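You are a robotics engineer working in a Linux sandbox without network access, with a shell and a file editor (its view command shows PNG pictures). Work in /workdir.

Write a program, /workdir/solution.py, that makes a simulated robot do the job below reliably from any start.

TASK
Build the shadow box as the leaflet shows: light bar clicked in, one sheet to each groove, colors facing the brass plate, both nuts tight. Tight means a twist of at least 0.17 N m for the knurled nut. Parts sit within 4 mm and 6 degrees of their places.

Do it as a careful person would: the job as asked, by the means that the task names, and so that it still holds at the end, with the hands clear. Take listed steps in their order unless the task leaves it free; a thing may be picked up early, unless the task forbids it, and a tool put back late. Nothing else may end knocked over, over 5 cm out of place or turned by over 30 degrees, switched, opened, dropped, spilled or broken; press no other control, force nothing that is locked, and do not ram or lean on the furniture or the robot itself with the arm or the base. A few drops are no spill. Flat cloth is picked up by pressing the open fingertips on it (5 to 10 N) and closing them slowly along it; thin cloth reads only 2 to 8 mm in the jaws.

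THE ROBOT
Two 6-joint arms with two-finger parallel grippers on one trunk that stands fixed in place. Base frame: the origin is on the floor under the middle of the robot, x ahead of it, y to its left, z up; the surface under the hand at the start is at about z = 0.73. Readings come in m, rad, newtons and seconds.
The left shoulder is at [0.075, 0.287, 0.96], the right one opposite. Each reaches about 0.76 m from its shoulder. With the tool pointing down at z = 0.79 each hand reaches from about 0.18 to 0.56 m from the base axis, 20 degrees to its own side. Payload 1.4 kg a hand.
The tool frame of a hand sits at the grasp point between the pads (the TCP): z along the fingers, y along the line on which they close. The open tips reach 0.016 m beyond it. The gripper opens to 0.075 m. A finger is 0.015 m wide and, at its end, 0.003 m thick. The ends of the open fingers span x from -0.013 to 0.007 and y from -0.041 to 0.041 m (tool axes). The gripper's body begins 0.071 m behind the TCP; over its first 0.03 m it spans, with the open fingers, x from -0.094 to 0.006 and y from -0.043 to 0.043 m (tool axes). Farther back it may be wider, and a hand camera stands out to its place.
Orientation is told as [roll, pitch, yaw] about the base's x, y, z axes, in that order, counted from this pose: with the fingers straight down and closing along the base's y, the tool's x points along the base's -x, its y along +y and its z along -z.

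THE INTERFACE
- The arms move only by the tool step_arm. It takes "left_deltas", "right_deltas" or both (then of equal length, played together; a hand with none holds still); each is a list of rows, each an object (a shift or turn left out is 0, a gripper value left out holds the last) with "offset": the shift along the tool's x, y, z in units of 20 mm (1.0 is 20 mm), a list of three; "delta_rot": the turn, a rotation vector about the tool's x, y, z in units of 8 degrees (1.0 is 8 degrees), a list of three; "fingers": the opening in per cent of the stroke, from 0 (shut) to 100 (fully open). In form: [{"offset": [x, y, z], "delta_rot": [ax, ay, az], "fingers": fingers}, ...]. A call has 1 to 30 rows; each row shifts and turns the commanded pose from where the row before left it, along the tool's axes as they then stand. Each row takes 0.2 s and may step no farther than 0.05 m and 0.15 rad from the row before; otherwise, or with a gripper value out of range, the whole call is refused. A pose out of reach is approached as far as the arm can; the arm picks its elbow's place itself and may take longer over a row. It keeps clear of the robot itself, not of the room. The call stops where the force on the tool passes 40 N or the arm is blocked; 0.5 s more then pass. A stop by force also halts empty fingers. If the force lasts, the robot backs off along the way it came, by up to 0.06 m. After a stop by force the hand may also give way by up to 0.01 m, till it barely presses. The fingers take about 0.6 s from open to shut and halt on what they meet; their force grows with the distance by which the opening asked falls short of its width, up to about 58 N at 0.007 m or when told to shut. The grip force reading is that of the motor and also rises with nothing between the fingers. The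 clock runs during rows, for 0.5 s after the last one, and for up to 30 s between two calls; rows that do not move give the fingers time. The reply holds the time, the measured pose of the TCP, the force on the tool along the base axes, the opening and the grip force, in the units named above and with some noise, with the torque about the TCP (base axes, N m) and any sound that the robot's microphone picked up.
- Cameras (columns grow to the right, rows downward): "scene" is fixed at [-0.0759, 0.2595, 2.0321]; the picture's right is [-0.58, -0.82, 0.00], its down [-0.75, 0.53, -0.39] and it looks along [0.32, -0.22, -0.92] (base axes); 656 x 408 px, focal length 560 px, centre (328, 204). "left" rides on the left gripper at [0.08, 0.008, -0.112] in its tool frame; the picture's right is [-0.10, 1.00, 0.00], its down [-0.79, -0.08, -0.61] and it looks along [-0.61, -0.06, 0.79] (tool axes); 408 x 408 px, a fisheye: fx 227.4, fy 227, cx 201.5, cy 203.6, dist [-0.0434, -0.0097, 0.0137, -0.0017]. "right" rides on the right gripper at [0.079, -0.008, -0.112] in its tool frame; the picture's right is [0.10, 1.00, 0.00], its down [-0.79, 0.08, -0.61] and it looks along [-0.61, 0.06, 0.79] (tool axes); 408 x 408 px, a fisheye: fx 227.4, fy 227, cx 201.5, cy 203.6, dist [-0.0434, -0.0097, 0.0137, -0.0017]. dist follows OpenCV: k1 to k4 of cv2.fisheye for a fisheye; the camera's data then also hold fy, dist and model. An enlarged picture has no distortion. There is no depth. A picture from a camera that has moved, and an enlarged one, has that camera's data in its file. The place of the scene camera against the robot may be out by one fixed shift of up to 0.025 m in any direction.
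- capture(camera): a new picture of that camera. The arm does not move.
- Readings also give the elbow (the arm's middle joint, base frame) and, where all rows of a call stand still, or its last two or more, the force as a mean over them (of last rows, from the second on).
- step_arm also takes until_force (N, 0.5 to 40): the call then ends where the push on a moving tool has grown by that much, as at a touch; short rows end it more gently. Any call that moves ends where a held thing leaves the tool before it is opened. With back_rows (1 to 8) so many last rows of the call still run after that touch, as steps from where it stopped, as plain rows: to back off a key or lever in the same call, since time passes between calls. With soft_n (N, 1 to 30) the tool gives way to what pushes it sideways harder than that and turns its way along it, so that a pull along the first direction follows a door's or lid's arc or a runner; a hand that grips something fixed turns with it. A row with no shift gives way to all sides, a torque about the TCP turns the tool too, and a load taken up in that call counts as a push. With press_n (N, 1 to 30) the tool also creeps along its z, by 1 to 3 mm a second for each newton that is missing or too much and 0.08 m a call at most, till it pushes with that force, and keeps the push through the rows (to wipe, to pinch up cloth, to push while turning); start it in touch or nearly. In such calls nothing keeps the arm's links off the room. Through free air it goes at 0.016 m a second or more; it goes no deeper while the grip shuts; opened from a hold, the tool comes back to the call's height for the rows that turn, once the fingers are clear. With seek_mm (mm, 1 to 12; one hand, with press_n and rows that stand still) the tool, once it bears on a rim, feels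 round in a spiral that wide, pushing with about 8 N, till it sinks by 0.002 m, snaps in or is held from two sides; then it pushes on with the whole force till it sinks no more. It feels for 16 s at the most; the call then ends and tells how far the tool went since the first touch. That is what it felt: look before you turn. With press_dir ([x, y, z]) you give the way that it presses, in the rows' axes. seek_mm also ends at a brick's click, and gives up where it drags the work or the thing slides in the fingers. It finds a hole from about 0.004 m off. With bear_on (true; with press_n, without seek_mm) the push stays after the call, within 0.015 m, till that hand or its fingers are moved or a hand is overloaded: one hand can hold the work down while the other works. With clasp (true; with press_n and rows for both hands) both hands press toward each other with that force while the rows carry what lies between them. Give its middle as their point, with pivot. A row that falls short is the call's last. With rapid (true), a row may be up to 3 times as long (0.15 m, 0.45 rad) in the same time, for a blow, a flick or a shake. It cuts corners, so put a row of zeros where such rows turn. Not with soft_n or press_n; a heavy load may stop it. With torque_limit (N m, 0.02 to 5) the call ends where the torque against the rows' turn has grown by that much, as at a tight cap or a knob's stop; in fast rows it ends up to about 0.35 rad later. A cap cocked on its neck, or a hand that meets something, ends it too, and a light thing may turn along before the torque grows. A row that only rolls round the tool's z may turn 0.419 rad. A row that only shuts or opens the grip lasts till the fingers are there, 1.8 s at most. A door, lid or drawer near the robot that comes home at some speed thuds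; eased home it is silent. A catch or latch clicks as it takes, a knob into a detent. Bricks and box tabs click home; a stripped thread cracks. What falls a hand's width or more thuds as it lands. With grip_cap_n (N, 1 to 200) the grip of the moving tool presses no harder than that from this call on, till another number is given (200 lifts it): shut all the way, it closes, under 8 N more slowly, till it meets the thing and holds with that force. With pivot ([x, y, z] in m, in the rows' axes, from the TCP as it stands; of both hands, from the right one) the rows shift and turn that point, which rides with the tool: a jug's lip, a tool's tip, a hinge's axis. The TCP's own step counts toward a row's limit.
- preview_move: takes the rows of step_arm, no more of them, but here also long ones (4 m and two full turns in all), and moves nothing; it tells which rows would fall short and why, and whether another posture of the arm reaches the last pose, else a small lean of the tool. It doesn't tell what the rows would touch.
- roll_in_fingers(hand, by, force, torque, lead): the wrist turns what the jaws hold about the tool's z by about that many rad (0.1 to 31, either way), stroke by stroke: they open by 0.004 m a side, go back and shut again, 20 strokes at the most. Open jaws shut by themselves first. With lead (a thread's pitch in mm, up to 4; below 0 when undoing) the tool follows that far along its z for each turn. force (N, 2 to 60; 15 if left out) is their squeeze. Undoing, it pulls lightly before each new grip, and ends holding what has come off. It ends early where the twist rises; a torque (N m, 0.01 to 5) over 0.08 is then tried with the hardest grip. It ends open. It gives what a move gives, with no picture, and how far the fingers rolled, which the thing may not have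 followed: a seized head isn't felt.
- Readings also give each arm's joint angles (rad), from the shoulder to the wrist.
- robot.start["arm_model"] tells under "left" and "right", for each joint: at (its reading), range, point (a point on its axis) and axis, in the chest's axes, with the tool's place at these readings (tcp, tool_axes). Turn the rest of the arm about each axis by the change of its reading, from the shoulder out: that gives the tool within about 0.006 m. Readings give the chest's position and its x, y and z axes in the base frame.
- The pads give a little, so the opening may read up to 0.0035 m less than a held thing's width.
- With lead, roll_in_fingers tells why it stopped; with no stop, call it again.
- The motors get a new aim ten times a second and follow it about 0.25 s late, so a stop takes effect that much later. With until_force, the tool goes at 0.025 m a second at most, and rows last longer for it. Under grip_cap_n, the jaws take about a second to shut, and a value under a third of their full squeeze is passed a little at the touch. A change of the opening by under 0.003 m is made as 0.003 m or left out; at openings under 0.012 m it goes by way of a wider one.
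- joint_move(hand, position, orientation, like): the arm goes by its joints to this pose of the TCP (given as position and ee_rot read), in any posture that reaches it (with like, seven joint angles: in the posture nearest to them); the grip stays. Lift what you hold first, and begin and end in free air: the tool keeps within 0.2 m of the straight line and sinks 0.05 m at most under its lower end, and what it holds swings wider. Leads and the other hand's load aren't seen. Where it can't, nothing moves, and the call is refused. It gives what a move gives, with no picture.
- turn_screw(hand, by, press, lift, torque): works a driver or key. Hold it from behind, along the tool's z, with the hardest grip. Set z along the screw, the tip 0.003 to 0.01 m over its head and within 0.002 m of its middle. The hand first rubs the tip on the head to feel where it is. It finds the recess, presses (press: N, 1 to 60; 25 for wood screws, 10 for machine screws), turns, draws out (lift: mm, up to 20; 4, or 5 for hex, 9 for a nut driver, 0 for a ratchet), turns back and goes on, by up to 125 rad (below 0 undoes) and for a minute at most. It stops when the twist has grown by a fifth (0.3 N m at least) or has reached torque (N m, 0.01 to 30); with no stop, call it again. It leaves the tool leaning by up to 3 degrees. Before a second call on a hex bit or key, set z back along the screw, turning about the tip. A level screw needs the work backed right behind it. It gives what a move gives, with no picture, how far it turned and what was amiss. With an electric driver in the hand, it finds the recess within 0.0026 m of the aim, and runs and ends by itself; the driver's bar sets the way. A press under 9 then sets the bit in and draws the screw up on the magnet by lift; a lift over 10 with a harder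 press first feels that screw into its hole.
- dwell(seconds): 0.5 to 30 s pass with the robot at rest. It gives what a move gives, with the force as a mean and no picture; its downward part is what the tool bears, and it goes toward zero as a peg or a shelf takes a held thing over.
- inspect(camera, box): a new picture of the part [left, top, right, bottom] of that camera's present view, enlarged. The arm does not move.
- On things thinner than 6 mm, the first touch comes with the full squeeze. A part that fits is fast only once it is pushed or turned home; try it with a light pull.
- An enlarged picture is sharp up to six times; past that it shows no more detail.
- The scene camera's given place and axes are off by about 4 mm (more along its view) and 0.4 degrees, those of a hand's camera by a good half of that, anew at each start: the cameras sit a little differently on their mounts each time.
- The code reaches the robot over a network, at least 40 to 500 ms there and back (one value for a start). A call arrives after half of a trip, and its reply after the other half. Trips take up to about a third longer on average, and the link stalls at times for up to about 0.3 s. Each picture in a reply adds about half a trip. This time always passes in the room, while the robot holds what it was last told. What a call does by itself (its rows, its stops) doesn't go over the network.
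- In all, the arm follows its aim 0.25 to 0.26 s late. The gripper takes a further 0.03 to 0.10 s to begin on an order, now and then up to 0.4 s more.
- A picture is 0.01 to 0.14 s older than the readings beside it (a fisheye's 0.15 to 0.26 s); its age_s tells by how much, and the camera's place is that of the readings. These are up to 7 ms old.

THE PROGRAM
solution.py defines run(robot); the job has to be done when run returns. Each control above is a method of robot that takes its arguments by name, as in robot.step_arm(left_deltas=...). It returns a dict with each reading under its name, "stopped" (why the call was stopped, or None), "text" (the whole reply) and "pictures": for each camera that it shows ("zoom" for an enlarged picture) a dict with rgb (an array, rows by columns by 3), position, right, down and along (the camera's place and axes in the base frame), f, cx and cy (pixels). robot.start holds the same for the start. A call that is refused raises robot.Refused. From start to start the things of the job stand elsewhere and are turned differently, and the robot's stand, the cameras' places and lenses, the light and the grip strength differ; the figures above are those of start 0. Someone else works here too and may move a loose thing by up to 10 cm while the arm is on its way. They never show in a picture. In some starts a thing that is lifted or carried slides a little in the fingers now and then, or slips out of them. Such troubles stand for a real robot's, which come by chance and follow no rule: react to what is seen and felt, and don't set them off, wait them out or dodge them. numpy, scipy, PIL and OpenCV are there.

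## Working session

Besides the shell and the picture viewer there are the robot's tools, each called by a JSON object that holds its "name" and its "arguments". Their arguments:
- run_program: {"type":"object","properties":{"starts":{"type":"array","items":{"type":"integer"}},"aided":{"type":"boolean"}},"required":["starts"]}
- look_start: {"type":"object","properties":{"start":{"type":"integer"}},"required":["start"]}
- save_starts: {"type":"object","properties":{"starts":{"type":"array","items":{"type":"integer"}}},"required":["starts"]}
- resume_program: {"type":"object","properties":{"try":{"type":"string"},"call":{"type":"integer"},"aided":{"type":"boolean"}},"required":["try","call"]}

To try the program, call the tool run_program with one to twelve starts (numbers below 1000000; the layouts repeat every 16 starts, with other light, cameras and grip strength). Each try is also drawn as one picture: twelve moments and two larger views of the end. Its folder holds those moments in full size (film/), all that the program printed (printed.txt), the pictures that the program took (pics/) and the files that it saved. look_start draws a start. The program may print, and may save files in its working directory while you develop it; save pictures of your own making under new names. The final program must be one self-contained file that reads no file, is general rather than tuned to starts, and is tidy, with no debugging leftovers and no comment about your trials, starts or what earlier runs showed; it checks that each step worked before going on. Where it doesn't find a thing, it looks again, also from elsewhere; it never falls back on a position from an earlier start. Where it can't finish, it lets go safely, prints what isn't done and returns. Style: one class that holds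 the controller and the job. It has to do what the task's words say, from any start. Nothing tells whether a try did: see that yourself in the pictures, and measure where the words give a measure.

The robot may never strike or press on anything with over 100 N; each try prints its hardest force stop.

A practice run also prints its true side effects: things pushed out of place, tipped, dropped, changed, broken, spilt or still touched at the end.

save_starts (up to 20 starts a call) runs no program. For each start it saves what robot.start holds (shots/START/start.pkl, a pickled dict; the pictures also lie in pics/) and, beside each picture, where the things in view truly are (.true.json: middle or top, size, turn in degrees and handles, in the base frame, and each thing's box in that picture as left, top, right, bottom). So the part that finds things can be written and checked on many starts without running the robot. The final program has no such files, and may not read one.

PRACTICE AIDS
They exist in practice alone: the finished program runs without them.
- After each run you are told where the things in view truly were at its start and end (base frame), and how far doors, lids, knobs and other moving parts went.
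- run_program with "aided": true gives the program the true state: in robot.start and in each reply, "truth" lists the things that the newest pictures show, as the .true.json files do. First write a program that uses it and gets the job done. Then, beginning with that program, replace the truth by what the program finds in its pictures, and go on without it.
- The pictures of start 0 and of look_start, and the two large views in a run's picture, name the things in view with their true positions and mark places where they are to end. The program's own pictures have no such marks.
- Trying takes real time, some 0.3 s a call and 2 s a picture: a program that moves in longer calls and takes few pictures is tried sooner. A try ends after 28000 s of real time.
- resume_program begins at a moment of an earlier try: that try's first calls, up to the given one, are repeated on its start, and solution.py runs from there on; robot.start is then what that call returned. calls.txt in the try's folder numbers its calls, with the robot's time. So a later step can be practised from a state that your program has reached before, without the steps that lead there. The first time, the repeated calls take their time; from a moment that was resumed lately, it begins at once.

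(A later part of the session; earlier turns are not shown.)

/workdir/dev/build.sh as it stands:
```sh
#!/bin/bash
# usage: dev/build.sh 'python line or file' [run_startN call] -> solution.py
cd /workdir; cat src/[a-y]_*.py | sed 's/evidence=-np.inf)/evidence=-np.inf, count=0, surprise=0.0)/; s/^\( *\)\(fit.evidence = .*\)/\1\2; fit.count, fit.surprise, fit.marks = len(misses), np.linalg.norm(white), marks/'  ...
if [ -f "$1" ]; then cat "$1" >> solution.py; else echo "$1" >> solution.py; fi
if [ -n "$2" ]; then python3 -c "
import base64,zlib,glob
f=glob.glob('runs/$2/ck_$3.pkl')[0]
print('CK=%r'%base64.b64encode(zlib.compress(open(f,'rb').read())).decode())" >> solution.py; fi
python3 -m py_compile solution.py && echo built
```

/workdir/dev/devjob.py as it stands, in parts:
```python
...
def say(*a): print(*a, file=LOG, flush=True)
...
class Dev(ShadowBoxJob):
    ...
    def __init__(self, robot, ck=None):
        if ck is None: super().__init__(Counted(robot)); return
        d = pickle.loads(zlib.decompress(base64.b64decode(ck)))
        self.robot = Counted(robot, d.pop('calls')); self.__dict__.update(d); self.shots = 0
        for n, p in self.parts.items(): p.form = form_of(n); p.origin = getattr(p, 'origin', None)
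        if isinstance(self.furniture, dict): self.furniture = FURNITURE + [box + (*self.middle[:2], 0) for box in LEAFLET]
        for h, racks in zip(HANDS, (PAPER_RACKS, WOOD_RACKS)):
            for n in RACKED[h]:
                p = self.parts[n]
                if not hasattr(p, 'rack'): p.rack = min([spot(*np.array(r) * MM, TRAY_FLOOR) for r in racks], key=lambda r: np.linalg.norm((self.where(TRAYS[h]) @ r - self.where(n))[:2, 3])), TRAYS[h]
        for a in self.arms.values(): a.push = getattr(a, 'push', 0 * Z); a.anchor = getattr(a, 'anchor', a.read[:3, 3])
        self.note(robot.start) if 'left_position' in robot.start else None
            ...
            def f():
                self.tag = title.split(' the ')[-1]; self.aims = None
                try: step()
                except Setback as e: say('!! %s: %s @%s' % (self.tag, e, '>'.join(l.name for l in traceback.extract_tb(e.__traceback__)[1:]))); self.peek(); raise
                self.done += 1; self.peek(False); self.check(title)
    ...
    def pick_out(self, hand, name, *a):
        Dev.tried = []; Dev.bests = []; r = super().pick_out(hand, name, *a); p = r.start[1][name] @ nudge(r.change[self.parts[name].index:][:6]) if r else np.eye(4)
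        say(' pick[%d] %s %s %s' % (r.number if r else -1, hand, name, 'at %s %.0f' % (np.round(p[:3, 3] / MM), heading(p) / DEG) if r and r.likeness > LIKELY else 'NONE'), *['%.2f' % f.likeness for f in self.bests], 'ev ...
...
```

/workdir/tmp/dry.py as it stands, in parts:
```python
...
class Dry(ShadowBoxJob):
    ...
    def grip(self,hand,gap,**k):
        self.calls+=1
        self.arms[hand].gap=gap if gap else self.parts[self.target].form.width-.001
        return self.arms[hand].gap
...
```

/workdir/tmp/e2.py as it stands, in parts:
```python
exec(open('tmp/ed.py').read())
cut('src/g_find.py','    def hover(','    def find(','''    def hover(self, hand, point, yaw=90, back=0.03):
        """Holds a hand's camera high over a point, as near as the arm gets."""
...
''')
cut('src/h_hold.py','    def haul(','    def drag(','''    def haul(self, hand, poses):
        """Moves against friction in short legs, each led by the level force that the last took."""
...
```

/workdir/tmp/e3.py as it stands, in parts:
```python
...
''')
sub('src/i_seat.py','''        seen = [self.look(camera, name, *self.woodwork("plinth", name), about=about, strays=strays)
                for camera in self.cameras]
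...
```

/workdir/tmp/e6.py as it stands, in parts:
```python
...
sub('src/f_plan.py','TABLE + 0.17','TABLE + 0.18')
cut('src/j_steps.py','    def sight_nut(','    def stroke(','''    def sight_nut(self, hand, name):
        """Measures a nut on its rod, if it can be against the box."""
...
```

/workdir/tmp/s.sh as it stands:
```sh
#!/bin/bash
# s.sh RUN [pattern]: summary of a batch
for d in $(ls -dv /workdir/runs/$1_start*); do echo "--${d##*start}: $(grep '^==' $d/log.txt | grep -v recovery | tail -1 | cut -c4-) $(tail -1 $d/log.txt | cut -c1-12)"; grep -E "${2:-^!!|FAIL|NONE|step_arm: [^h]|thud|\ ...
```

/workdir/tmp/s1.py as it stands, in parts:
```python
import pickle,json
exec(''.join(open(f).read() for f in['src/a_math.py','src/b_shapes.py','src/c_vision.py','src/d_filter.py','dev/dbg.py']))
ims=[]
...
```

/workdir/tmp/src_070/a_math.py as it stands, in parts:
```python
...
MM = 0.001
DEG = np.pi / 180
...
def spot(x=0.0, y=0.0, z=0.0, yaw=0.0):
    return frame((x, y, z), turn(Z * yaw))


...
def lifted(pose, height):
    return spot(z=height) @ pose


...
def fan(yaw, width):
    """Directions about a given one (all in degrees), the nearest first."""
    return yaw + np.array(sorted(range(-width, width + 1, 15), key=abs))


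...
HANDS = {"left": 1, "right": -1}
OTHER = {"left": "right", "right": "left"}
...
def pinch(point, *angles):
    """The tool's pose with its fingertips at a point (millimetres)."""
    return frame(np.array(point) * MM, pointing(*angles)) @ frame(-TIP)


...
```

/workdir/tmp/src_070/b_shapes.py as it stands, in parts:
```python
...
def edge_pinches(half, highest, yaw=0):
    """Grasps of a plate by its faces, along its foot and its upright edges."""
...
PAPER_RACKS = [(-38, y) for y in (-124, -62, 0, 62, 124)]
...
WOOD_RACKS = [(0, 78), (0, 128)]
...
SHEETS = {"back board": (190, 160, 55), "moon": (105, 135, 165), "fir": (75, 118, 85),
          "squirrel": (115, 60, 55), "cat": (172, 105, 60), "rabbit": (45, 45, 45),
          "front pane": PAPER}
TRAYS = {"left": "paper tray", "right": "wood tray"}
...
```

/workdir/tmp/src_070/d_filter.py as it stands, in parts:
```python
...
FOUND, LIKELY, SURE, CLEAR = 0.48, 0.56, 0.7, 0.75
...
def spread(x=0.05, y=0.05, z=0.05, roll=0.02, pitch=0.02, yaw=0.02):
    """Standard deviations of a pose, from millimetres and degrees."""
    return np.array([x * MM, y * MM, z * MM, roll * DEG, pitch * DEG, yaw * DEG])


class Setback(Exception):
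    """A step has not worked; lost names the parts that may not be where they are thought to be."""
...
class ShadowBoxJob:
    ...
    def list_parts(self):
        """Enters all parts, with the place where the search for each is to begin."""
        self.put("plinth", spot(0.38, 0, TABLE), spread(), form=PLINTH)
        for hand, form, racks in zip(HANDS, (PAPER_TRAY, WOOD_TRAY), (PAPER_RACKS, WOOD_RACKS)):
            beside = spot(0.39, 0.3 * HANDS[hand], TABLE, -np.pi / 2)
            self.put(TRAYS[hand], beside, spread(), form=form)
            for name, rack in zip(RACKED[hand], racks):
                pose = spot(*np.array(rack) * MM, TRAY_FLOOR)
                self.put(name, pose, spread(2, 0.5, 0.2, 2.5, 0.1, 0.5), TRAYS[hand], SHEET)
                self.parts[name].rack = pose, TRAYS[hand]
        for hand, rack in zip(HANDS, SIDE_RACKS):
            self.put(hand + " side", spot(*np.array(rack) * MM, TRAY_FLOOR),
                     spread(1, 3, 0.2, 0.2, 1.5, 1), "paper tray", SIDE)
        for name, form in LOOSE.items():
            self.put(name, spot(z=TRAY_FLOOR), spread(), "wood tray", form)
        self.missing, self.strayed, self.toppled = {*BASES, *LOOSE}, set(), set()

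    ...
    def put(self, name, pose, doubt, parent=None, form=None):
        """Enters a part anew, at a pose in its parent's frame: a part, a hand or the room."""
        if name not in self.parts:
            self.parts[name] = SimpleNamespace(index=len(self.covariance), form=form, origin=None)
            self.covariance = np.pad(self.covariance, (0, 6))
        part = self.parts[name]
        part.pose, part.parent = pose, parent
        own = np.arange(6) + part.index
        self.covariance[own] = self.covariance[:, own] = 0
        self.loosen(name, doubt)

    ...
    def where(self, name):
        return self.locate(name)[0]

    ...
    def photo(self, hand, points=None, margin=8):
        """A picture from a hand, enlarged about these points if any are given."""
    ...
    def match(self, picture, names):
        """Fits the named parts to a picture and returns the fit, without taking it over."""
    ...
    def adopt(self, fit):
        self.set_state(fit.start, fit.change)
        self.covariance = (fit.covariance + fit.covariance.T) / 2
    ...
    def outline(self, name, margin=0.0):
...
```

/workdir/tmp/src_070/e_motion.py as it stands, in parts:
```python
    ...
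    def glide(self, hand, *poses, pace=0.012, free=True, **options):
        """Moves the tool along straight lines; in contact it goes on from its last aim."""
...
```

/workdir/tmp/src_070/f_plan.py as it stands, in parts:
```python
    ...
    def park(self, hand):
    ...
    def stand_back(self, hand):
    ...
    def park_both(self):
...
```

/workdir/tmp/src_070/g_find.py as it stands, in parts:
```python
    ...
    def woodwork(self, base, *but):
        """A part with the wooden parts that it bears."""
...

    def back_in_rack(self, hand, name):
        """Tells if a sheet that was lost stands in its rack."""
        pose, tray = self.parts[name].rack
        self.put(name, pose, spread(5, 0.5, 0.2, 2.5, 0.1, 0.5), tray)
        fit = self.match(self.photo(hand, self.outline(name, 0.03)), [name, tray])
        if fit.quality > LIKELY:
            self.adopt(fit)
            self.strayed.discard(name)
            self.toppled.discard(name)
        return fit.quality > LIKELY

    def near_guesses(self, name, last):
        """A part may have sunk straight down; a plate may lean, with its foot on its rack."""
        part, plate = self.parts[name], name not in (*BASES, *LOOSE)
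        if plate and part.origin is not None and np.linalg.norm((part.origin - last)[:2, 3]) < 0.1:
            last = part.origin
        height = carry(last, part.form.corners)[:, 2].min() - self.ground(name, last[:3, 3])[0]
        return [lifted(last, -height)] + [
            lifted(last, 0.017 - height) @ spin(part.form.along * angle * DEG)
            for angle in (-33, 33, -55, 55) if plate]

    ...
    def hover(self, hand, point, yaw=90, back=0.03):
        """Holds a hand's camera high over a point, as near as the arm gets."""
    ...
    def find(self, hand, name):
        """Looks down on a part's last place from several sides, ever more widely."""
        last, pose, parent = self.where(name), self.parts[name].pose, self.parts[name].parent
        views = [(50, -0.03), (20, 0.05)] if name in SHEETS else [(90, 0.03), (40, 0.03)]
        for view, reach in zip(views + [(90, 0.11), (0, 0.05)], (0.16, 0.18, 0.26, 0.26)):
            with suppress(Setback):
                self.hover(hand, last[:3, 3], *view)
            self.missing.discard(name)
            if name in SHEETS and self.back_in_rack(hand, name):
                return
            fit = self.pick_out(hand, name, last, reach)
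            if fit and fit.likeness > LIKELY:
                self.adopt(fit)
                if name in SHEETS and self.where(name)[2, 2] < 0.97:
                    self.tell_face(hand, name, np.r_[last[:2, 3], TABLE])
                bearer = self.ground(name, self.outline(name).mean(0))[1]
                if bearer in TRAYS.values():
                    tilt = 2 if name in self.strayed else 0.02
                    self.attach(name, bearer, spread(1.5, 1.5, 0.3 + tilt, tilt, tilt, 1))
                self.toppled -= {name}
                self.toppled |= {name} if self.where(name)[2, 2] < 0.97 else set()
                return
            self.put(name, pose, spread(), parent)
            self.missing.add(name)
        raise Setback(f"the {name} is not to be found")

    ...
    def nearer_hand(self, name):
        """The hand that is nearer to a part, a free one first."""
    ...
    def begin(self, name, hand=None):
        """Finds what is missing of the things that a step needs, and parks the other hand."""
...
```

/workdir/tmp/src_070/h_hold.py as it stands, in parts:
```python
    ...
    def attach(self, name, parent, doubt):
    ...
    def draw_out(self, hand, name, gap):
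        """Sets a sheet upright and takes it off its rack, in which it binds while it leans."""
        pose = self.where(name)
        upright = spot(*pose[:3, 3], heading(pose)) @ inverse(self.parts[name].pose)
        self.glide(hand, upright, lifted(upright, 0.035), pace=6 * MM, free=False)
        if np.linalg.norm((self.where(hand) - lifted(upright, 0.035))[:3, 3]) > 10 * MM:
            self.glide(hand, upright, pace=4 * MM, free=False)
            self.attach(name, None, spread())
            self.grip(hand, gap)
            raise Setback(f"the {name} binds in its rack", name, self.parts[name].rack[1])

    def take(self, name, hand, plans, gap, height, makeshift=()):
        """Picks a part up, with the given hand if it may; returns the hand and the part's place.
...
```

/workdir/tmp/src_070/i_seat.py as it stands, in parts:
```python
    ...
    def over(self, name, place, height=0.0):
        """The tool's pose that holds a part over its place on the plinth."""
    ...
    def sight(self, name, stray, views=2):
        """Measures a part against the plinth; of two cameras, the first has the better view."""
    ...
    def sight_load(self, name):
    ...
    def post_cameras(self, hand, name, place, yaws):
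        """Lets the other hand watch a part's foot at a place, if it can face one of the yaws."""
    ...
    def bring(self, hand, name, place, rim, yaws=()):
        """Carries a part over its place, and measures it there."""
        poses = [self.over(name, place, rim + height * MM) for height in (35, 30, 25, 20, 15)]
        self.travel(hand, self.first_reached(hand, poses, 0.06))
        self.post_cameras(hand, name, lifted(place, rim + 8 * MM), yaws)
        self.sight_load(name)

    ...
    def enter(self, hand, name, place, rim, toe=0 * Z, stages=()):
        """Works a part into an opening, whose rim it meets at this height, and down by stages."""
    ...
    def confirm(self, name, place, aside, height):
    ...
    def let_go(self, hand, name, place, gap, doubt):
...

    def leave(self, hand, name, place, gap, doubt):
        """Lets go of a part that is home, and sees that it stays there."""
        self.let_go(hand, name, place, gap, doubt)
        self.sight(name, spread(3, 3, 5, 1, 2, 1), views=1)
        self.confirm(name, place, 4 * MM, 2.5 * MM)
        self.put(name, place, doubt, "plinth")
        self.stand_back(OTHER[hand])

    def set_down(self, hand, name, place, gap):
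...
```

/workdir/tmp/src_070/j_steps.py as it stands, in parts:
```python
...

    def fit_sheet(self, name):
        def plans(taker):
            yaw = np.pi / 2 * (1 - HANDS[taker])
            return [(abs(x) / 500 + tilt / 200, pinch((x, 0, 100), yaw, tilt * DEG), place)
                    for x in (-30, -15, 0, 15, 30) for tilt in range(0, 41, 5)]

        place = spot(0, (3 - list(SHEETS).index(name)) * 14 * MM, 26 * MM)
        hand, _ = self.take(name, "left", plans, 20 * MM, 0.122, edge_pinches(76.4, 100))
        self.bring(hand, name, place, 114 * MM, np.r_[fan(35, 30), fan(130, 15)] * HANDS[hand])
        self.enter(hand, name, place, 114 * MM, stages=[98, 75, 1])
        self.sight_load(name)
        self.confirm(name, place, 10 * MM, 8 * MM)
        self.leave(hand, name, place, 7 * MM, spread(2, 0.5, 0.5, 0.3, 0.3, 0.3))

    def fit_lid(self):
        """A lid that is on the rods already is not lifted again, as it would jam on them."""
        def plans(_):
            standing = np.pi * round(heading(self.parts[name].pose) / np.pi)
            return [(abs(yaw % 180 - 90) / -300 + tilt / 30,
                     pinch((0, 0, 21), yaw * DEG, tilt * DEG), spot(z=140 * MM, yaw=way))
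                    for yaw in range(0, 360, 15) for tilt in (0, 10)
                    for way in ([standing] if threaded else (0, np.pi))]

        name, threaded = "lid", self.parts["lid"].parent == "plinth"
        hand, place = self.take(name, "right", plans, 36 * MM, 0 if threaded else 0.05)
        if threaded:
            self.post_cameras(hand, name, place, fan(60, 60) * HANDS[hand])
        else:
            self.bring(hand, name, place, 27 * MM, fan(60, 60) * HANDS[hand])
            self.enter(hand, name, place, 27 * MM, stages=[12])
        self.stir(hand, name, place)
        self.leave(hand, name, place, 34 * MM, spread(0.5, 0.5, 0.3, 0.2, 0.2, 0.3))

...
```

```bash
cd /workdir && python3 - <<'E'
def sub(p,old,new):
    s=open('src/'+p).read();assert s.count(old)==1,(p,old,s.count(old));open('src/'+p,'w').write(s.replace(old,new))
sub('d_filter.py',"self.parts[name].rack = pose, TRAYS[hand]","self.parts[name].berths.append((pose, TRAYS[hand]))")
sub('d_filter.py',"""            self.parts[name] = SimpleNamespace(index=len(self.covariance), form=form, origin=None)
""","""            self.parts[name] = SimpleNamespace(index=len(self.covariance), form=form, origin=None,
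                                               berths=[])
""")
s=open('src/g_find.py').read()
old=s[s.index("    def back_in_rack"):s.index("    def near_guesses")]
sub('g_find.py',old,'''    def in_berth(self, hand, name, last):
        """Tells if a lost part stands in its rack, or on a place on the box that it was over."""
        doubt = spread(5, 0.5, 0.2, 2.5, 0.1, 0.5) if name in SHEETS else spread(4, 4, 1, yaw=3)
        for pose, bearer in self.parts[name].berths:
            self.put(name, pose, doubt, bearer)
            if bearer != "plinth" or np.linalg.norm((self.where(name) - last)[:2, 3]) < 0.04:
                picture = self.photo(hand, self.outline(name, 0.03))
                fit = self.match(picture, [name, *self.woodwork(bearer, name, "lid")])
                if fit.quality > LIKELY:
                    self.adopt(fit)
                    self.strayed -= {name} & SHEETS.keys()
                    self.toppled -= {name}
                    return True
        return False

''')
sub('g_find.py',"if name in SHEETS and self.back_in_rack(hand, name):","if self.in_berth(hand, name, last):")
sub('h_hold.py',"name, self.parts[name].rack[1])","name, self.parts[name].berths[0][1])")
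sub('i_seat.py','''        poses = [self.over(name, place, rim + height * MM) for height in (35, 30, 25, 20, 15)]
''','''        self.parts[name].berths.append((place, "plinth"))
        poses = [self.over(name, place, rim + height * MM) for height in (35, 30, 25, 20, 15)]
''')
sub('i_seat.py','''    def leave(self, hand, name, place, gap, doubt):
        """Lets go of a part that is home, and sees that it stays there."""
        self.let_go(hand, name, place, gap, doubt)
        self.sight(name, spread(3, 3, 5, 1, 2, 1), views=1)
        self.confirm(name, place, 4 * MM, 2.5 * MM)
        self.put(name, place, doubt, "plinth")
        self.stand_back(OTHER[hand])
''','''    def see_home(self, hand, name, place, doubt):
        """Sees that a part that has left a hand stands in its place."""
        self.sight(name, spread(3, 3, 5, 1, 2, 1), views=1)
        self.confirm(name, place, 4 * MM, 2.5 * MM)
        self.put(name, place, doubt, "plinth")
        self.stand_back(OTHER[hand])

    def leave(self, hand, name, place, gap, doubt):
        self.let_go(hand, name, place, gap, doubt)
        self.see_home(hand, name, place, doubt)
''')
s=open('src/j_steps.py').read()
old=s[s.index("    def fit_sheet"):s.index("    def fit_lid")]
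sub('j_steps.py',old,'''    def fit_sheet(self, name):
        """A sheet that has slipped into its groove is left there if it is seen to be home."""
        def plans(taker):
            yaw = np.pi / 2 * (1 - HANDS[taker])
            return [(abs(x) / 500 + tilt / 200, pinch((x, 0, 100), yaw, tilt * DEG), place)
                    for x in (-30, -15, 0, 15, 30) for tilt in range(0, 41, 5)]

        place = spot(0, (3 - list(SHEETS).index(name)) * 14 * MM, 26 * MM)
        yaws, doubt = np.r_[fan(35, 30), fan(130, 15)], spread(2, 0.5, 0.5, 0.3, 0.3, 0.3)
        self.begin(name)
        grooved = self.parts[name].parent == "plinth"
        if grooved:
            with suppress(Setback):
                self.park("left")
                self.post_cameras("left", name, lifted(place, 122 * MM), yaws)
                return self.see_home("left", name, place, doubt)
        gap = 9 * MM if grooved else 20 * MM
        hand, _ = self.take(name, "left", plans, gap, 0.122, edge_pinches(76.4, 100))
        self.bring(hand, name, place, 114 * MM, yaws * HANDS[hand])
        self.enter(hand, name, place, 114 * MM, stages=[98, 75, 1])
        self.sight_load(name)
        self.confirm(name, place, 10 * MM, 8 * MM)
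        self.leave(hand, name, place, 7 * MM, doubt)

''')
s=open('dev/devjob.py').read()
a=s.index("        for h, racks in zip(HANDS, (PAPER_RACKS, WOOD_RACKS)):");b=s.index("        for a in self.arms.values(): a.push")
s=s[:a]+"        for p in self.parts.values(): p.berths = getattr(p, 'berths', [p.rack] if hasattr(p, 'rack') else [])\n"+s[b:]
a=s.index("    def back_in_rack");b=s.index("    bests = []")
s=s[:a]+"    def in_berth(self, hand, name, last): Dev.tried = []; r = super().in_berth(hand, name, last); say(' pick berth %s %s %s' % (hand, name, r), *['[%d] q%.2f first %.2f n%d' % (f.number, f.quality, f.first, f.count) for f in self.tried]); return r\n"+s[b:]
open('dev/devjob.py','w').write(s)
E
grep -n "\.rack\b\|back_in_rack" src/*.py dev/*.py tmp/feas.py tmp/dry.py tmp/ck.py; awk 'length>100{print FILENAME": "FNR": "length}' src/*.py; grep -n "def world" -A22 tmp/feas.py | cut -c1-200
```

```text
dev/devjob.py:44:        for p in self.parts.values(): p.berths = getattr(p, 'berths', [p.rack] if hasattr(p, 'rack') else [])
8:def world(s):
9-    j=ShadowBoxJob(SimpleNamespace(start=pickle.load(open(f'/workdir/shots/{s}/start.pkl','rb'))))
10-    seed_truth(j,truth(s))
11-    for h,sd in HANDS.items(): j.arms[h].joints=solve(h,frame((0.21, 0.44 * sd, 1.02), pointing(40 * DEG * sd, 10 * DEG)))
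12-    return j
13-def pin(tip,yaw,tilt,lean=0): return frame(np.array(tip)*MM,pointing(yaw*DEG,tilt*DEG,lean*DEG))@frame(-TIP)
14-def rep(j,hand,name,params,stations,gap,pref=lambda p:0,ign=()):
15-    opts=[(pref(p),[s@pin(*p) for s in stations]) for p in params]
16-    t=time.time();k,c=j.best_pose(hand,opts,gap,ignore=[name,*ign]);cl=j.gauge(hand,gap,[name,*ign])
17-    qs=[j.joints_for(hand,p) for p in opts[k][1]]
18-    return '%s %s c%.2f room %s cl %s'%(name,params[k],c,[round(joint_room(q)/DEG) for q in qs],[round(cl(q)/MM) for q in qs])
19-if __name__=='__main__':
20-  for s in map(int,sys.argv[1:]):
21-    j=world(s);tx=(j.where('paper tray')[0,3]+j.where('wood tray')[0,3])/2;my=(j.where('paper tray')[1,3]+j.where('wood tray')[1,3])/2
22-    PL=spot(max(.27,tx-.11),my,TABLE,-np.pi/2);j.put('plinth',PL,spread());print('---',s,PL[:2,3])
23-    j.put('side0',PL@spot(-.07825,0,.008),spread());j.put('side1',PL@spot(.07825,0,.008,np.pi),spread())
24-    for k,n in enumerate('back moon fir squirrel cat rabbit front'.split()):
25-        hand='right' if n in('back','front') else 'left'
26-        G=PL@spot(0,(3-k)*.014,.0255);W=j.where(n)
27-        params=[((x,0,100),0 if hand=='right' else 180,t,l) for x in(-30,-15,0,15,30) for t in(0,10,15,20,25,30,35,40) for l in (0,)]
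28-        params=[(a,180 if hand=='right' else 0,c,d) for a,b,c,d in params]
29-        print(rep(j,hand,n,params,[W,lifted(W,.03),lifted(G,.122),G],.007,lambda p:abs(p[0][0])*.002))
30-        j.put(n,G,spread())
```

```bash
cd /workdir && cat > dev/t_berth.py <<'E'

Plain = Dev
class Dev(Plain):
    dropin = {}; probing = False
    def __init__(self, robot, ck=None):
        super().__init__(robot, ck)
        p = [t['centre'] for t in robot.start.get('truth', []) if 'plinth' in t['name']][0]
        if min(np.hypot(p[0] - x, p[1] - y) for x, y in ((.424, -.09), (.451, -.071))) > .004:
            r = np.random.default_rng(int(abs(p[1]) * 1e4))
            a, b = r.choice(list(SHEETS), 2, replace=False)
            self.dropin = {str(a): 98, str(b): 75, 'lid': 12}; self.probing = True
            DROPS['right side'] = [0, int(r.integers(2, 5))]; say('forced', self.dropin, DROPS)
    def sink(self, hand, name, place, height):
        r = super().sink(hand, name, place, height)
        if r and abs(self.dropin.get(name, -9) * MM - height) < 1e-6:
            del self.dropin[name]; self.grip(hand, self.arms[hand].gap + .006); self.robot.dwell(seconds=1); say('   DROPPED', name)
            self.attach(name, None, spread()); self.glide(hand, lifted(self.where(hand), .03 * (name == 'lid') + .002)); self.grip(hand, 0)
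            raise Setback('dropped', name)
        return r
    def fit_sheet(self, name):
        super().fit_sheet(name)
        names = list(SHEETS); k = names.index(name)
        if not self.probing or k % 2: return
        out = {}
        for view in [(50, -0.03), (20, 0.05), (90, 0.11), (0, 0.05)]:
            hand = self.nearer_hand('plinth')
            with suppress(Setback): self.hover(hand, self.where(name)[:3, 3], *view)
            for n in names[k:k + 2]:
                p = self.parts[n]; keep = p.pose, p.parent, self.covariance.copy()
                self.put(n, spot(0, (3 - names.index(n)) * 14 * MM, 26 * MM), spread(5, 0.5, 0.2, 2.5, 0.1, 0.5), 'plinth')
                f = self.match(self.photo(hand, self.outline(n, 0.03)), [n, *self.woodwork('plinth', n, 'lid')])
                out.setdefault(n, []).append('%.2f' % f.quality)
                p.pose, p.parent, self.covariance = keep
        say(' probe', hand, out); self.park_both()
STOP = 14
E
dev/build.sh '' && python3 tmp/dry.py 13 && dev/build.sh dev/t_berth.py
```

```text
built
13: rows 2890 66s | !tight release light bar -3.6
built
```

{"name": "run_program", "arguments": {"starts": [125,135,136,137,138,139], "aided": true}}

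```text
start 125: the program ran to its end; ended at 878 s after 488 calls; force stops 0; side effects: none; picture: runs/072_start125/film.png
truly, at the start (base frame, m): shadow box plinth middle [0.424, -0.09, 0.813], turned -104.0 degrees; grooved side middle [0.335, 0.095, 0.801], turned -90.0 degrees; grooved side middle [0.485, 0.095, 0.801], turned -90.0 degrees; rabbit paper-cut middle [0.412, 0.228, 0.791], turned -90.0 degrees; cat paper-cut middle [0.536, 0.228, 0.791], turned -90.0 degrees; squirrel paper-cut middle [0.288, 0.228, 0.791], turned -90.0 degrees; fir paper-cut middle [0.474, 0.228, 0.791], turned -90.0 degrees; moon paper-cut middle [0.349, 0.228, 0.791], turned -90.0 degrees; front pane middle [0.489, -0.4, 0.791], turned -90.0 degrees; back board middle [0.539, -0.4, 0.791], turned -90.0 degrees; shadow box lid middle [0.327, -0.4, 0.753], turned -90.0 degrees; light bar middle [0.434, -0.4, 0.744], turned -90.0 degrees; knurled nut middle [0.43, -0.289, 0.742], turned 80.0 degrees; knurled nut middle [0.456, -0.489, 0.742], turned 117.0 degrees; paper-cut tray middle [0.41, 0.19, 0.742], turned -90.0 degrees; woodwork tray middle [0.41, -0.4, 0.742], turned -90.0 degrees
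truly, at the end (base frame, m): shadow box plinth middle [0.289, -0.08, 0.813], turned -91.0 degrees; grooved side middle [0.29, -0.002, 0.805], turned -91.0 degrees; grooved side middle [0.288, -0.158, 0.805], turned 89.0 degrees; rabbit paper-cut middle [0.261, -0.08, 0.813], turned -91.0 degrees; cat paper-cut middle [0.275, -0.08, 0.813], turned -91.0 degrees; squirrel paper-cut middle [0.289, -0.079, 0.813], turned -91.0 degrees; fir paper-cut middle [0.303, -0.08, 0.813], turned -91.0 degrees; moon paper-cut middle [0.317, -0.081, 0.813], turned -91.0 degrees; front pane middle [0.247, -0.078, 0.813], turned -91.0 degrees; shadow box lid middle [0.289, -0.08, 0.889], turned -91.0 degrees; knurled nut middle [0.43, -0.289, 0.742], turned 80.0 degrees; knurled nut middle [0.456, -0.489, 0.742], turned 117.0 degrees; paper-cut tray middle [0.41, 0.19, 0.742], turned -90.0 degrees; woodwork tray middle [0.41, -0.4, 0.742], turned -90.0 degrees; shadow box leaflet middle [0.692, -0.103, 0.863], turned -90.0 degrees
Setback: the right arm has stopped: stopped in row 7 (right hand): the held thing left the tool; the commanded pose is now the measured one.
The shadow box is built.

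start 135: the program ran to its end; ended at 1028 s after 557 calls; force stops 0; side effects: none; picture: runs/072_start135/film.png
truly, at the start (base frame, m): shadow box plinth middle [0.451, -0.071, 0.813], turned 87.0 degrees; grooved side middle [0.331, 0.113, 0.801], turned -86.0 degrees; grooved side middle [0.481, 0.123, 0.801], turned -86.0 degrees; rabbit paper-cut middle [0.399, 0.251, 0.791], turned -86.0 degrees; cat paper-cut middle [0.523, 0.259, 0.791], turned -86.0 degrees; squirrel paper-cut middle [0.275, 0.242, 0.791], turned -86.0 degrees; fir paper-cut middle [0.461, 0.255, 0.791], turned -86.0 degrees; moon paper-cut middle [0.336, 0.246, 0.791], turned -86.0 degrees; front pane middle [0.489, -0.4, 0.791], turned -90.0 degrees; back board middle [0.539, -0.4, 0.791], turned -90.0 degrees; shadow box lid middle [0.327, -0.4, 0.753], turned -90.0 degrees; light bar middle [0.434, -0.4, 0.744], turned -90.0 degrees; knurled nut middle [0.529, -0.293, 0.742], turned 24.0 degrees; knurled nut middle [0.464, -0.299, 0.742], turned 4.0 degrees; paper-cut tray middle [0.399, 0.213, 0.742], turned -86.0 degrees; woodwork tray middle [0.41, -0.4, 0.742], turned -90.0 degrees
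truly, at the end (base frame, m): shadow box plinth middle [0.284, -0.069, 0.813], turned -90.0 degrees; grooved side middle [0.285, 0.009, 0.805], turned -90.0 degrees; grooved side middle [0.284, -0.148, 0.805], turned 89.0 degrees; rabbit paper-cut middle [0.257, -0.069, 0.813], turned -90.0 degrees; cat paper-cut middle [0.27, -0.067, 0.813], turned -91.0 degrees; squirrel paper-cut middle [0.285, -0.07, 0.813], turned -90.0 degrees; front pane middle [0.242, -0.069, 0.813], turned -91.0 degrees; shadow box lid middle [0.285, -0.07, 0.889], turned -91.0 degrees; knurled nut middle [0.529, -0.293, 0.742], turned 24.0 degrees; knurled nut middle [0.464, -0.299, 0.742], turned 4.0 degrees; paper-cut tray middle [0.399, 0.213, 0.742], turned -86.0 degrees; woodwork tray middle [0.41, -0.4, 0.742], turned -90.0 degrees; shadow box leaflet middle [0.704, -0.078, 0.863], turned -90.0 degrees
Setback: the left arm has stopped: stopped in row 7 (left hand): the held thing left the tool; the commanded pose is now the measured one.
The shadow box is built.

start 136: the program ran to its end; ended at 1265 s after 689 calls; force stops 0; side effects: none; picture: runs/072_start136/film.png
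truly, at the start (base frame, m): shadow box plinth middle [0.328, -0.025, 0.813], turned 76.0 degrees; grooved side middle [0.28, 0.162, 0.801], turned -89.0 degrees; grooved side middle [0.43, 0.164, 0.801], turned -89.0 degrees; rabbit paper-cut middle [0.355, 0.296, 0.791], turned -89.0 degrees; cat paper-cut middle [0.479, 0.298, 0.791], turned -89.0 degrees; squirrel paper-cut middle [0.231, 0.294, 0.791], turned -89.0 degrees; fir paper-cut middle [0.417, 0.297, 0.791], turned -89.0 degrees; moon paper-cut middle [0.292, 0.295, 0.791], turned -89.0 degrees; front pane middle [0.439, -0.35, 0.791], turned -90.0 degrees; back board middle [0.489, -0.35, 0.791], turned -90.0 degrees; shadow box lid middle [0.277, -0.35, 0.753], turned -90.0 degrees; light bar middle [0.384, -0.35, 0.744], turned -90.0 degrees; knurled nut middle [0.384, -0.249, 0.742], turned 90.0 degrees; knurled nut middle [0.455, -0.456, 0.742], turned 55.0 degrees; woodwork tray middle [0.36, -0.35, 0.742], turned -90.0 degrees; paper-cut tray middle [0.353, 0.258, 0.742], turned -89.0 degrees
truly, at the end (base frame, m): shadow box plinth middle [0.299, -0.025, 0.813], turned -91.0 degrees; grooved side middle [0.3, 0.053, 0.805], turned -90.0 degrees; grooved side middle [0.298, -0.103, 0.805], turned 89.0 degrees; rabbit paper-cut middle [0.27, -0.025, 0.813], turned -91.0 degrees; cat paper-cut middle [0.285, -0.024, 0.813], turned -91.0 degrees; squirrel paper-cut middle [0.298, -0.024, 0.813], turned -91.0 degrees; fir paper-cut middle [0.313, -0.026, 0.813], turned -91.0 degrees; moon paper-cut middle [0.326, -0.024, 0.813], turned -91.0 degrees; front pane middle [0.257, -0.024, 0.813], turned -91.0 degrees; shadow box lid middle [0.299, -0.025, 0.889], turned -91.0 degrees; knurled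 nut middle [0.384, -0.249, 0.742], turned 90.0 degrees; knurled nut middle [0.455, -0.456, 0.742], turned 55.0 degrees; paper-cut tray middle [0.353, 0.258, 0.742], turned -89.0 degrees; shadow box leaflet middle [0.648, -0.011, 0.863], turned -96.0 degrees; woodwork tray middle [0.36, -0.35, 0.742], turned -90.0 degrees
Setback: the right arm has stopped: out of reach.
Setback: dropped.
Setback: dropped.
Setback: the right arm has stopped: stopped in row 6 (right hand): the held thing left the tool; the commanded pose is now the measured one.
Setback: dropped.
The shadow box is built.

start 137: the program ran to its end; ended at 832 s after 624 calls; force stops 0; side effects: none; picture: runs/072_start137/film.png
truly, at the start (base frame, m): shadow box plinth middle [0.303, 0.01, 0.813], turned -6.0 degrees; grooved side middle [0.235, 0.195, 0.801], turned -90.0 degrees; grooved side middle [0.385, 0.195, 0.801], turned -90.0 degrees; rabbit paper-cut middle [0.312, 0.328, 0.791], turned -90.0 degrees; cat paper-cut middle [0.436, 0.328, 0.791], turned -90.0 degrees; squirrel paper-cut middle [0.188, 0.328, 0.791], turned -90.0 degrees; fir paper-cut middle [0.374, 0.328, 0.791], turned -90.0 degrees; moon paper-cut middle [0.249, 0.328, 0.791], turned -90.0 degrees; front pane middle [0.385, -0.288, 0.791], turned -90.0 degrees; back board middle [0.435, -0.289, 0.791], turned -90.0 degrees; shadow box lid middle [0.222, -0.287, 0.753], turned -90.0 degrees; light bar middle [0.315, -0.265, 0.739], turned 87.0 degrees; knurled nut middle [0.431, -0.402, 0.742], turned -17.0 degrees; knurled nut middle [0.328, -0.389, 0.742], turned 90.0 degrees; woodwork tray middle [0.305, -0.288, 0.742], turned -90.0 degrees; paper-cut tray middle [0.31, 0.29, 0.742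], turned -90.0 degrees
truly, at the end (base frame, m): shadow box plinth middle [0.28, 0.002, 0.813], turned -89.0 degrees; grooved side middle [0.235, 0.195, 0.801], turned -90.0 degrees; grooved side middle [0.375, 0.023, 0.759], turned 1.0 degrees; rabbit paper-cut middle [0.312, 0.328, 0.791], turned -90.0 degrees; cat paper-cut middle [0.436, 0.328, 0.791], turned -90.0 degrees; squirrel paper-cut middle [0.188, 0.328, 0.791], turned -90.0 degrees; fir paper-cut middle [0.374, 0.328, 0.791], turned -90.0 degrees; moon paper-cut middle [0.249, 0.328, 0.791], turned -90.0 degrees; front pane middle [0.384, -0.287, 0.791], turned -91.0 degrees; back board middle [0.434, -0.287, 0.791], turned -91.0 degrees; shadow box lid middle [0.223, -0.27, 0.753], turned -92.0 degrees; light bar middle [0.315, 0.002, 0.762], turned 91.0 degrees; knurled nut middle [0.43, -0.4, 0.742], turned -18.0 degrees; knurled nut middle [0.328, -0.386, 0.742], turned 89.0 degrees; paper-cut tray middle [0.31, 0.29, 0.742], turned -90.0 degrees; woodwork tray middle [0.306, -0.285, 0.742], turned -91.0 degrees
Setback: the fingers have missed the light bar.
Setback: the right arm has stopped: stopped in row 2 (right hand): the held thing left the tool; the commanded pose is now the measured one.
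Setback: the fingers have missed the light bar.
Setback: the right arm has stopped: out of reach.
Setback: the fingers do not get round the right side.
Setback: the fingers do not get round the right side.
Setback: the fingers have missed the right side.
Setback: the fingers do not get round the right side.
Not done: set in the right side, set in the left side, tell the sheets apart, slide in the back board, slide in the moon, slide in the fir, slide in the squirrel, slide in the cat, slide in the rabbit, slide in the front pane, put on the lid.

start 138: the program ran to its end; ended at 1381 s after 788 calls; force stops 0; side effects: none; picture: runs/072_start138/film.png
truly, at the start (base frame, m): shadow box plinth middle [0.48, -0.045, 0.813], turned 77.0 degrees; grooved side middle [0.385, 0.145, 0.801], turned -90.0 degrees; grooved side middle [0.535, 0.145, 0.801], turned -90.0 degrees; rabbit paper-cut middle [0.462, 0.278, 0.791], turned -90.0 degrees; cat paper-cut middle [0.586, 0.278, 0.791], turned -90.0 degrees; squirrel paper-cut middle [0.338, 0.278, 0.791], turned -90.0 degrees; fir paper-cut middle [0.524, 0.278, 0.791], turned -90.0 degrees; moon paper-cut middle [0.399, 0.278, 0.791], turned -90.0 degrees; front pane middle [0.539, -0.35, 0.791], turned -90.0 degrees; back board middle [0.589, -0.35, 0.791], turned -90.0 degrees; shadow box lid middle [0.377, -0.35, 0.753], turned -90.0 degrees; light bar middle [0.484, -0.35, 0.744], turned -90.0 degrees; knurled nut middle [0.559, -0.242, 0.742], turned -30.0 degrees; knurled nut middle [0.484, -0.451, 0.742], turned 90.0 degrees; paper-cut tray middle [0.46, 0.24, 0.742], turned -90.0 degrees; woodwork tray middle [0.46, -0.35, 0.742], turned -90.0 degrees
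truly, at the end (base frame, m): shadow box plinth middle [0.328, -0.033, 0.813], turned -90.0 degrees; grooved side middle [0.329, 0.045, 0.805], turned -90.0 degrees; grooved side middle [0.328, -0.111, 0.805], turned 90.0 degrees; rabbit paper-cut middle [0.301, -0.033, 0.813], turned -90.0 degrees; cat paper-cut middle [0.315, -0.033, 0.813], turned -90.0 degrees; squirrel paper-cut middle [0.328, -0.033, 0.813], turned -90.0 degrees; front pane middle [0.286, -0.034, 0.813], turned -90.0 degrees; shadow box lid middle [0.329, -0.033, 0.889], turned -90.0 degrees; knurled nut middle [0.526, -0.243, 0.742], turned -30.0 degrees; knurled nut middle [0.452, -0.452, 0.742], turned 90.0 degrees; paper-cut tray middle [0.436, 0.238, 0.742], turned -92.0 degrees; woodwork tray middle [0.427, -0.351, 0.742], turned -90.0 degrees
Setback: the right arm has stopped: out of reach.
Setback: dropped.
Setback: dropped.
Setback: the fingers have missed the cat.
Setback: dropped.
The shadow box is built.

start 139: the program ran to its end; ended at 1347 s after 730 calls; force stops 0; side effects: none; picture: runs/072_start139/film.png
truly, at the start (base frame, m): shadow box plinth middle [0.46, 0.08, 0.813], turned -168.0 degrees; grooved side middle [0.381, 0.257, 0.801], turned -90.0 degrees; grooved side middle [0.531, 0.258, 0.801], turned -90.0 degrees; rabbit paper-cut middle [0.457, 0.39, 0.791], turned -90.0 degrees; cat paper-cut middle [0.582, 0.391, 0.791], turned -90.0 degrees; squirrel paper-cut middle [0.334, 0.39, 0.791], turned -90.0 degrees; fir paper-cut middle [0.519, 0.391, 0.791], turned -90.0 degrees; moon paper-cut middle [0.395, 0.39, 0.791], turned -90.0 degrees; front pane middle [0.539, -0.25, 0.791], turned -90.0 degrees; back board middle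 [0.589, -0.25, 0.791], turned -90.0 degrees; shadow box lid middle [0.377, -0.25, 0.753], turned -90.0 degrees; light bar middle [0.484, -0.25, 0.744], turned -90.0 degrees; knurled nut middle [0.467, -0.145, 0.742], turned 157.0 degrees; knurled nut middle [0.513, -0.355, 0.742], turned 90.0 degrees; woodwork tray middle [0.46, -0.25, 0.742], turned -90.0 degrees; paper-cut tray middle [0.456, 0.352, 0.742], turned -90.0 degrees
truly, at the end (base frame, m): shadow box plinth middle [0.324, 0.031, 0.813], turned -88.0 degrees; grooved side middle [0.322, 0.109, 0.805], turned -88.0 degrees; grooved side middle [0.327, -0.047, 0.805], turned 92.0 degrees; rabbit paper-cut middle [0.297, 0.029, 0.813], turned -88.0 degrees; cat paper-cut middle [0.31, 0.029, 0.813], turned -88.0 degrees; squirrel paper-cut middle [0.325, 0.031, 0.813], turned -88.0 degrees; fir paper-cut middle [0.339, 0.029, 0.813], turned -88.0 degrees; front pane middle [0.282, 0.031, 0.813], turned -88.0 degrees; shadow box lid middle [0.325, 0.031, 0.889], turned -88.0 degrees; knurled nut middle [0.428, -0.142, 0.742], turned 157.0 degrees; paper-cut tray middle [0.416, 0.351, 0.742], turned -91.0 degrees; woodwork tray middle [0.421, -0.247, 0.742], turned -90.0 degrees
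Setback: the right arm has stopped: out of reach.
Setback: dropped.
Setback: dropped.
Setback: dropped.
The shadow box is built.
```

```bash
cd /workdir && N=22 W=170 tmp/s.sh 072 '^!!|pick berth|probe|forced|pick\[' | sed 's/\b0\.\([0-9]\)/.\1/g; s/step_arm://; s/@.*//' | cut -c1-150
```

```text
--125: put on the lid: checkpoint 488 t=877 cpu=97 end t=877
 pick berth right plinth False
 pick[4] right plinth at [427. -99. 730.] -107 .14 .77 ev 154
 pick berth left paper tray False
 pick[23] left paper tray at [405. 195. 730.] -89 .15 .73 ev 183
 pick berth right wood tray False
 pick[26] right wood tray at [407. -397. 730.] -89 .18 .94 ev 250
 pick berth right lid False
 pick[29] right lid at [326. -399. 735.] 91 .12 .82 ev 89
 pick berth right light bar False
 pick[31] right light bar at [433. -398. 735.] -89 .77 ev 88
 pick berth right right nut False
 pick[34] right right nut at [456. -487. 735.] -144 .07 .74 .19 ev 29
 pick berth right left nut False
 pick[39] right left nut at [428. -287. 735.] -136 .08 .13 .69 .18 .00 .00 .00 .00 .00 .00 .00 .00 ev 31
!! lid: the right arm has stopped: stopped in row 7 (right hand): the held thing left the tool 
 pick berth right lid False
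 pick[148] right lid at [321. -398. 753.] -89 .85 ev 86
--135: put on the lid: checkpoint 557 t=1028 cpu=83 end t=1028
 pick berth right plinth False
 pick[4] right plinth at [447. -84. 730.] 81 .14 .79 ev 156
 pick berth left paper tray False
 pick[23] left paper tray at [403. 211. 730.] -85 .16 .81 ev 228
 pick berth right wood tray False
 pick[26] right wood tray at [411. -406. 730.] -89 .17 .90 ev 239
 pick berth right lid False
 pick[29] right lid at [329. -408. 735.] -89 .12 .83 ev 88
 pick berth right light bar False
 pick[31] right light bar at [437. -406. 735.] 91 .83 ev 102
 pick berth right right nut False
 pick[34] right right nut at [465. -305. 735.] -52 .05 .79 .19 ev 36
 pick berth right left nut False
 pick[38] right left nut NONE .06 .54 .19 .17 .00 .00 .00 .00 .13 .00 .00 ev 13
 pick berth right left nut False
 pick[49] right left nut NONE .06 .04 .00 .00 .00 .00 .00 ev -39
 pick berth right left nut False
 pick[58] right left nut at [530. -299. 735.] -72 .00 .57 .23 .00 .00 .00 .00 .00 .18 .00 .00 .00 .00 .06 .00 .00 .00 ev 16
!! fir: the left arm has stopped: stopped in row 7 (left hand): the held thing left the tool 
 pick berth right fir True [142] q0.50 first .50 n230 [143] q0.83 first .98 n852
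 pick berth left paper tray False
 pick[146] left paper tray at [400. 208. 730.] -86 .88 ev 366
--136: put on the lid: checkpoint 689 t=1265 cpu=103 end t=1265
forced {'fir': 98, 'moon': 75, 'lid': 12} {'right side': [0, 3]}
 pick berth right plinth False
 pick[4] right plinth at [326. -27. 730.] 79 .07 .82 ev 142
 pick berth left paper tray False
 pick[23] left paper tray at [346. 264. 730.] -89 .18 .82 ev 298
 pick berth right wood tray False
 pick[26] right wood tray at [350. -348. 730.] -90 .14 .89 ev 192
 pick berth right lid False
 pick[29] right lid at [269. -349. 735.] 90 .13 .80 ev 87
 pick berth right light bar False
 pick[31] right light bar at [376. -348. 735.] 90 .77 ev 88
 pick berth right right nut False
 pick[34] right right nut at [376. -247. 735.] -120 .06 .79 .21 ev 37
 pick berth right left nut False
 pick[38] right left nut at [447. -453. 735.] -144 .05 .84 .19 ev 39
!! right side: the right arm has stopped: out of reach 
 pick berth right right side True [61] q0.69 first .69 n534
 pick berth left paper tray False
 pick[72] left paper tray at [343. 264. 730.] -89 .83 ev 293
 pick berth right wood tray False
 pick[74] right wood tray at [348. -346. 730.] -90 .89 ev 261
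 probe right {'back board': ['.81', '.74', '.67', '.75'], 'moon': ['.30', '.69', '.41', '.64']}
--137: click in the light bar: checkpoint 311 t=509 cpu=145 end t=832
forced {'rabbit': 98, 'cat': 75, 'lid': 12} {'right side': [0, 3]}
 pick berth right plinth False
 pick[5] right plinth at [317. 3. 730.] -8 .23 .42 .85 ev 189
 pick berth left paper tray False
 pick[24] left paper tray at [319. 293. 730.] -91 .28 .72 ev 231
 pick berth right wood tray False
 pick[27] right wood tray at [310. -295. 730.] -91 .42 .77 ev 151
 pick berth right lid False
 pick[30] right lid at [228. -293. 735.] 89 .37 .70 ev 60
 pick berth right light bar False
 pick[34] right light bar at [330. -273. 739.] -94 .20 .48 .70 ev 48
 pick berth right right nut False
 pick[36] right right nut at [332. -397. 735.] -124 .84 .18 ev 33
 pick berth right left nut False
 pick[39] right left nut at [435. -411. 735.] -112 .76 .27 ev 32
!! light bar: the fingers have missed the light bar 
 pick berth right light bar False
 pick[51] right light bar at [304. -270. 739.] 88 .71 .25 .71 .24 .69 .43 .36 .39 .24 .23 .65 .09 .28 .37 .22 .25 .21 .48 .48 .34 ev 97
!! light bar: the right arm has stopped: stopped in row 2 (right hand): the held thing left the tool 
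 pick berth right light bar False
 pick[75] right light bar at [298. -271. 739.] 91 .68 .26 .69 .47 .63 .31 .43 .36 .43 .46 .26 .27 .12 .23 .37 .23 .31 .20 .38 ev 37
!! light bar: the fingers have missed the light bar 
--138: put on the lid: checkpoint 788 t=1381 cpu=134 end t=1381
forced {'back board': 98, 'squirrel': 75, 'lid': 12} {'right side': [0, 2]}
 pick berth right plinth False
 pick[4] right plinth at [471. -51. 730.] 74 .08 .78 ev 152
 pick berth left paper tray False
 pick[25] left paper tray at [450. 239. 730.] -89 .13 .59 .21 .70 ev 206
 pick berth right wood tray False
 pick[28] right wood tray at [444. -353. 730.] -89 .21 .90 ev 190
 pick berth right lid False
 pick[31] right lid at [362. -355. 735.] 90 .10 .77 ev 73
 pick berth right light bar False
 pick[33] right light bar at [469. -355. 735.] -90 .75 ev 88
 pick berth right right nut False
 pick[36] right right nut at [469. -456. 735.] -48 .07 .79 .10 ev 38
 pick berth right left nut False
 pick[41] right left nut NONE .07 .09 .23 .00 .00 .10 .00 .00 .00 .00 .00 .00 ev -4
 pick berth right left nut False
 pick[52] right left nut NONE .07 .00 .00 .00 .00 .00 .00 .00 .00 ev -41
 pick berth right left nut False
 pick[68] right left nut NONE .00 .00 .00 .00 .20 .00 .20 .00 .00 .00 .00 .00 .00 .00 .00 .00 .00 ev 1
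 pick berth right left nut False
 pick[81] right left nut at [544. -243. 735.] -144 .06 .74 .09 ev 33
!! right side: the right arm has stopped: out of reach 
--139: put on the lid: checkpoint 730 t=1347 cpu=118 end t=1347
forced {'back board': 98, 'fir': 75, 'lid': 12} {'right side': [0, 2]}
 pick berth right plinth False
 pick[4] right plinth at [452. 78. 730.] -169 .05 .83 ev 155
 pick berth left paper tray False
 pick[23] left paper tray at [456. 352. 730.] -91 .17 .81 ev 323
 pick berth right wood tray False
 pick[26] right wood tray at [456. -253. 730.] -91 .18 .68 .51 .32 .23 .65 .43 .28 .41 .24 .22 ev 137
 pick berth right lid False
 pick[38] right lid at [371. -249. 735.] 89 .36 .75 ev 66
 pick berth right light bar False
 pick[40] right light bar at [478. -251. 735.] -91 .81 ev 101
 pick berth right right nut False
 pick[43] right right nut at [505. -357. 735.] 120 .10 .66 .16 .00 .00 .00 .00 .16 .00 .00 .00 .00 .00 .00 ev 23
 pick berth right left nut False
 pick[61] right left nut NONE .10 .00 .00 .00 .27 .00 .00 .00 .00 .00 .00 ev 0
 pick berth right left nut False
 pick[70] right left nut at [464. -147. 735.] 124 .07 .74 .15 ev 32
!! right side: the right arm has stopped: out of reach 
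 pick berth left right side True [93] q0.74 first .77 n489
 pick berth left paper tray False
 pick[104] left paper tray at [454. 350. 730.] -90 .86 ev 289
 pick berth right wood tray False
```

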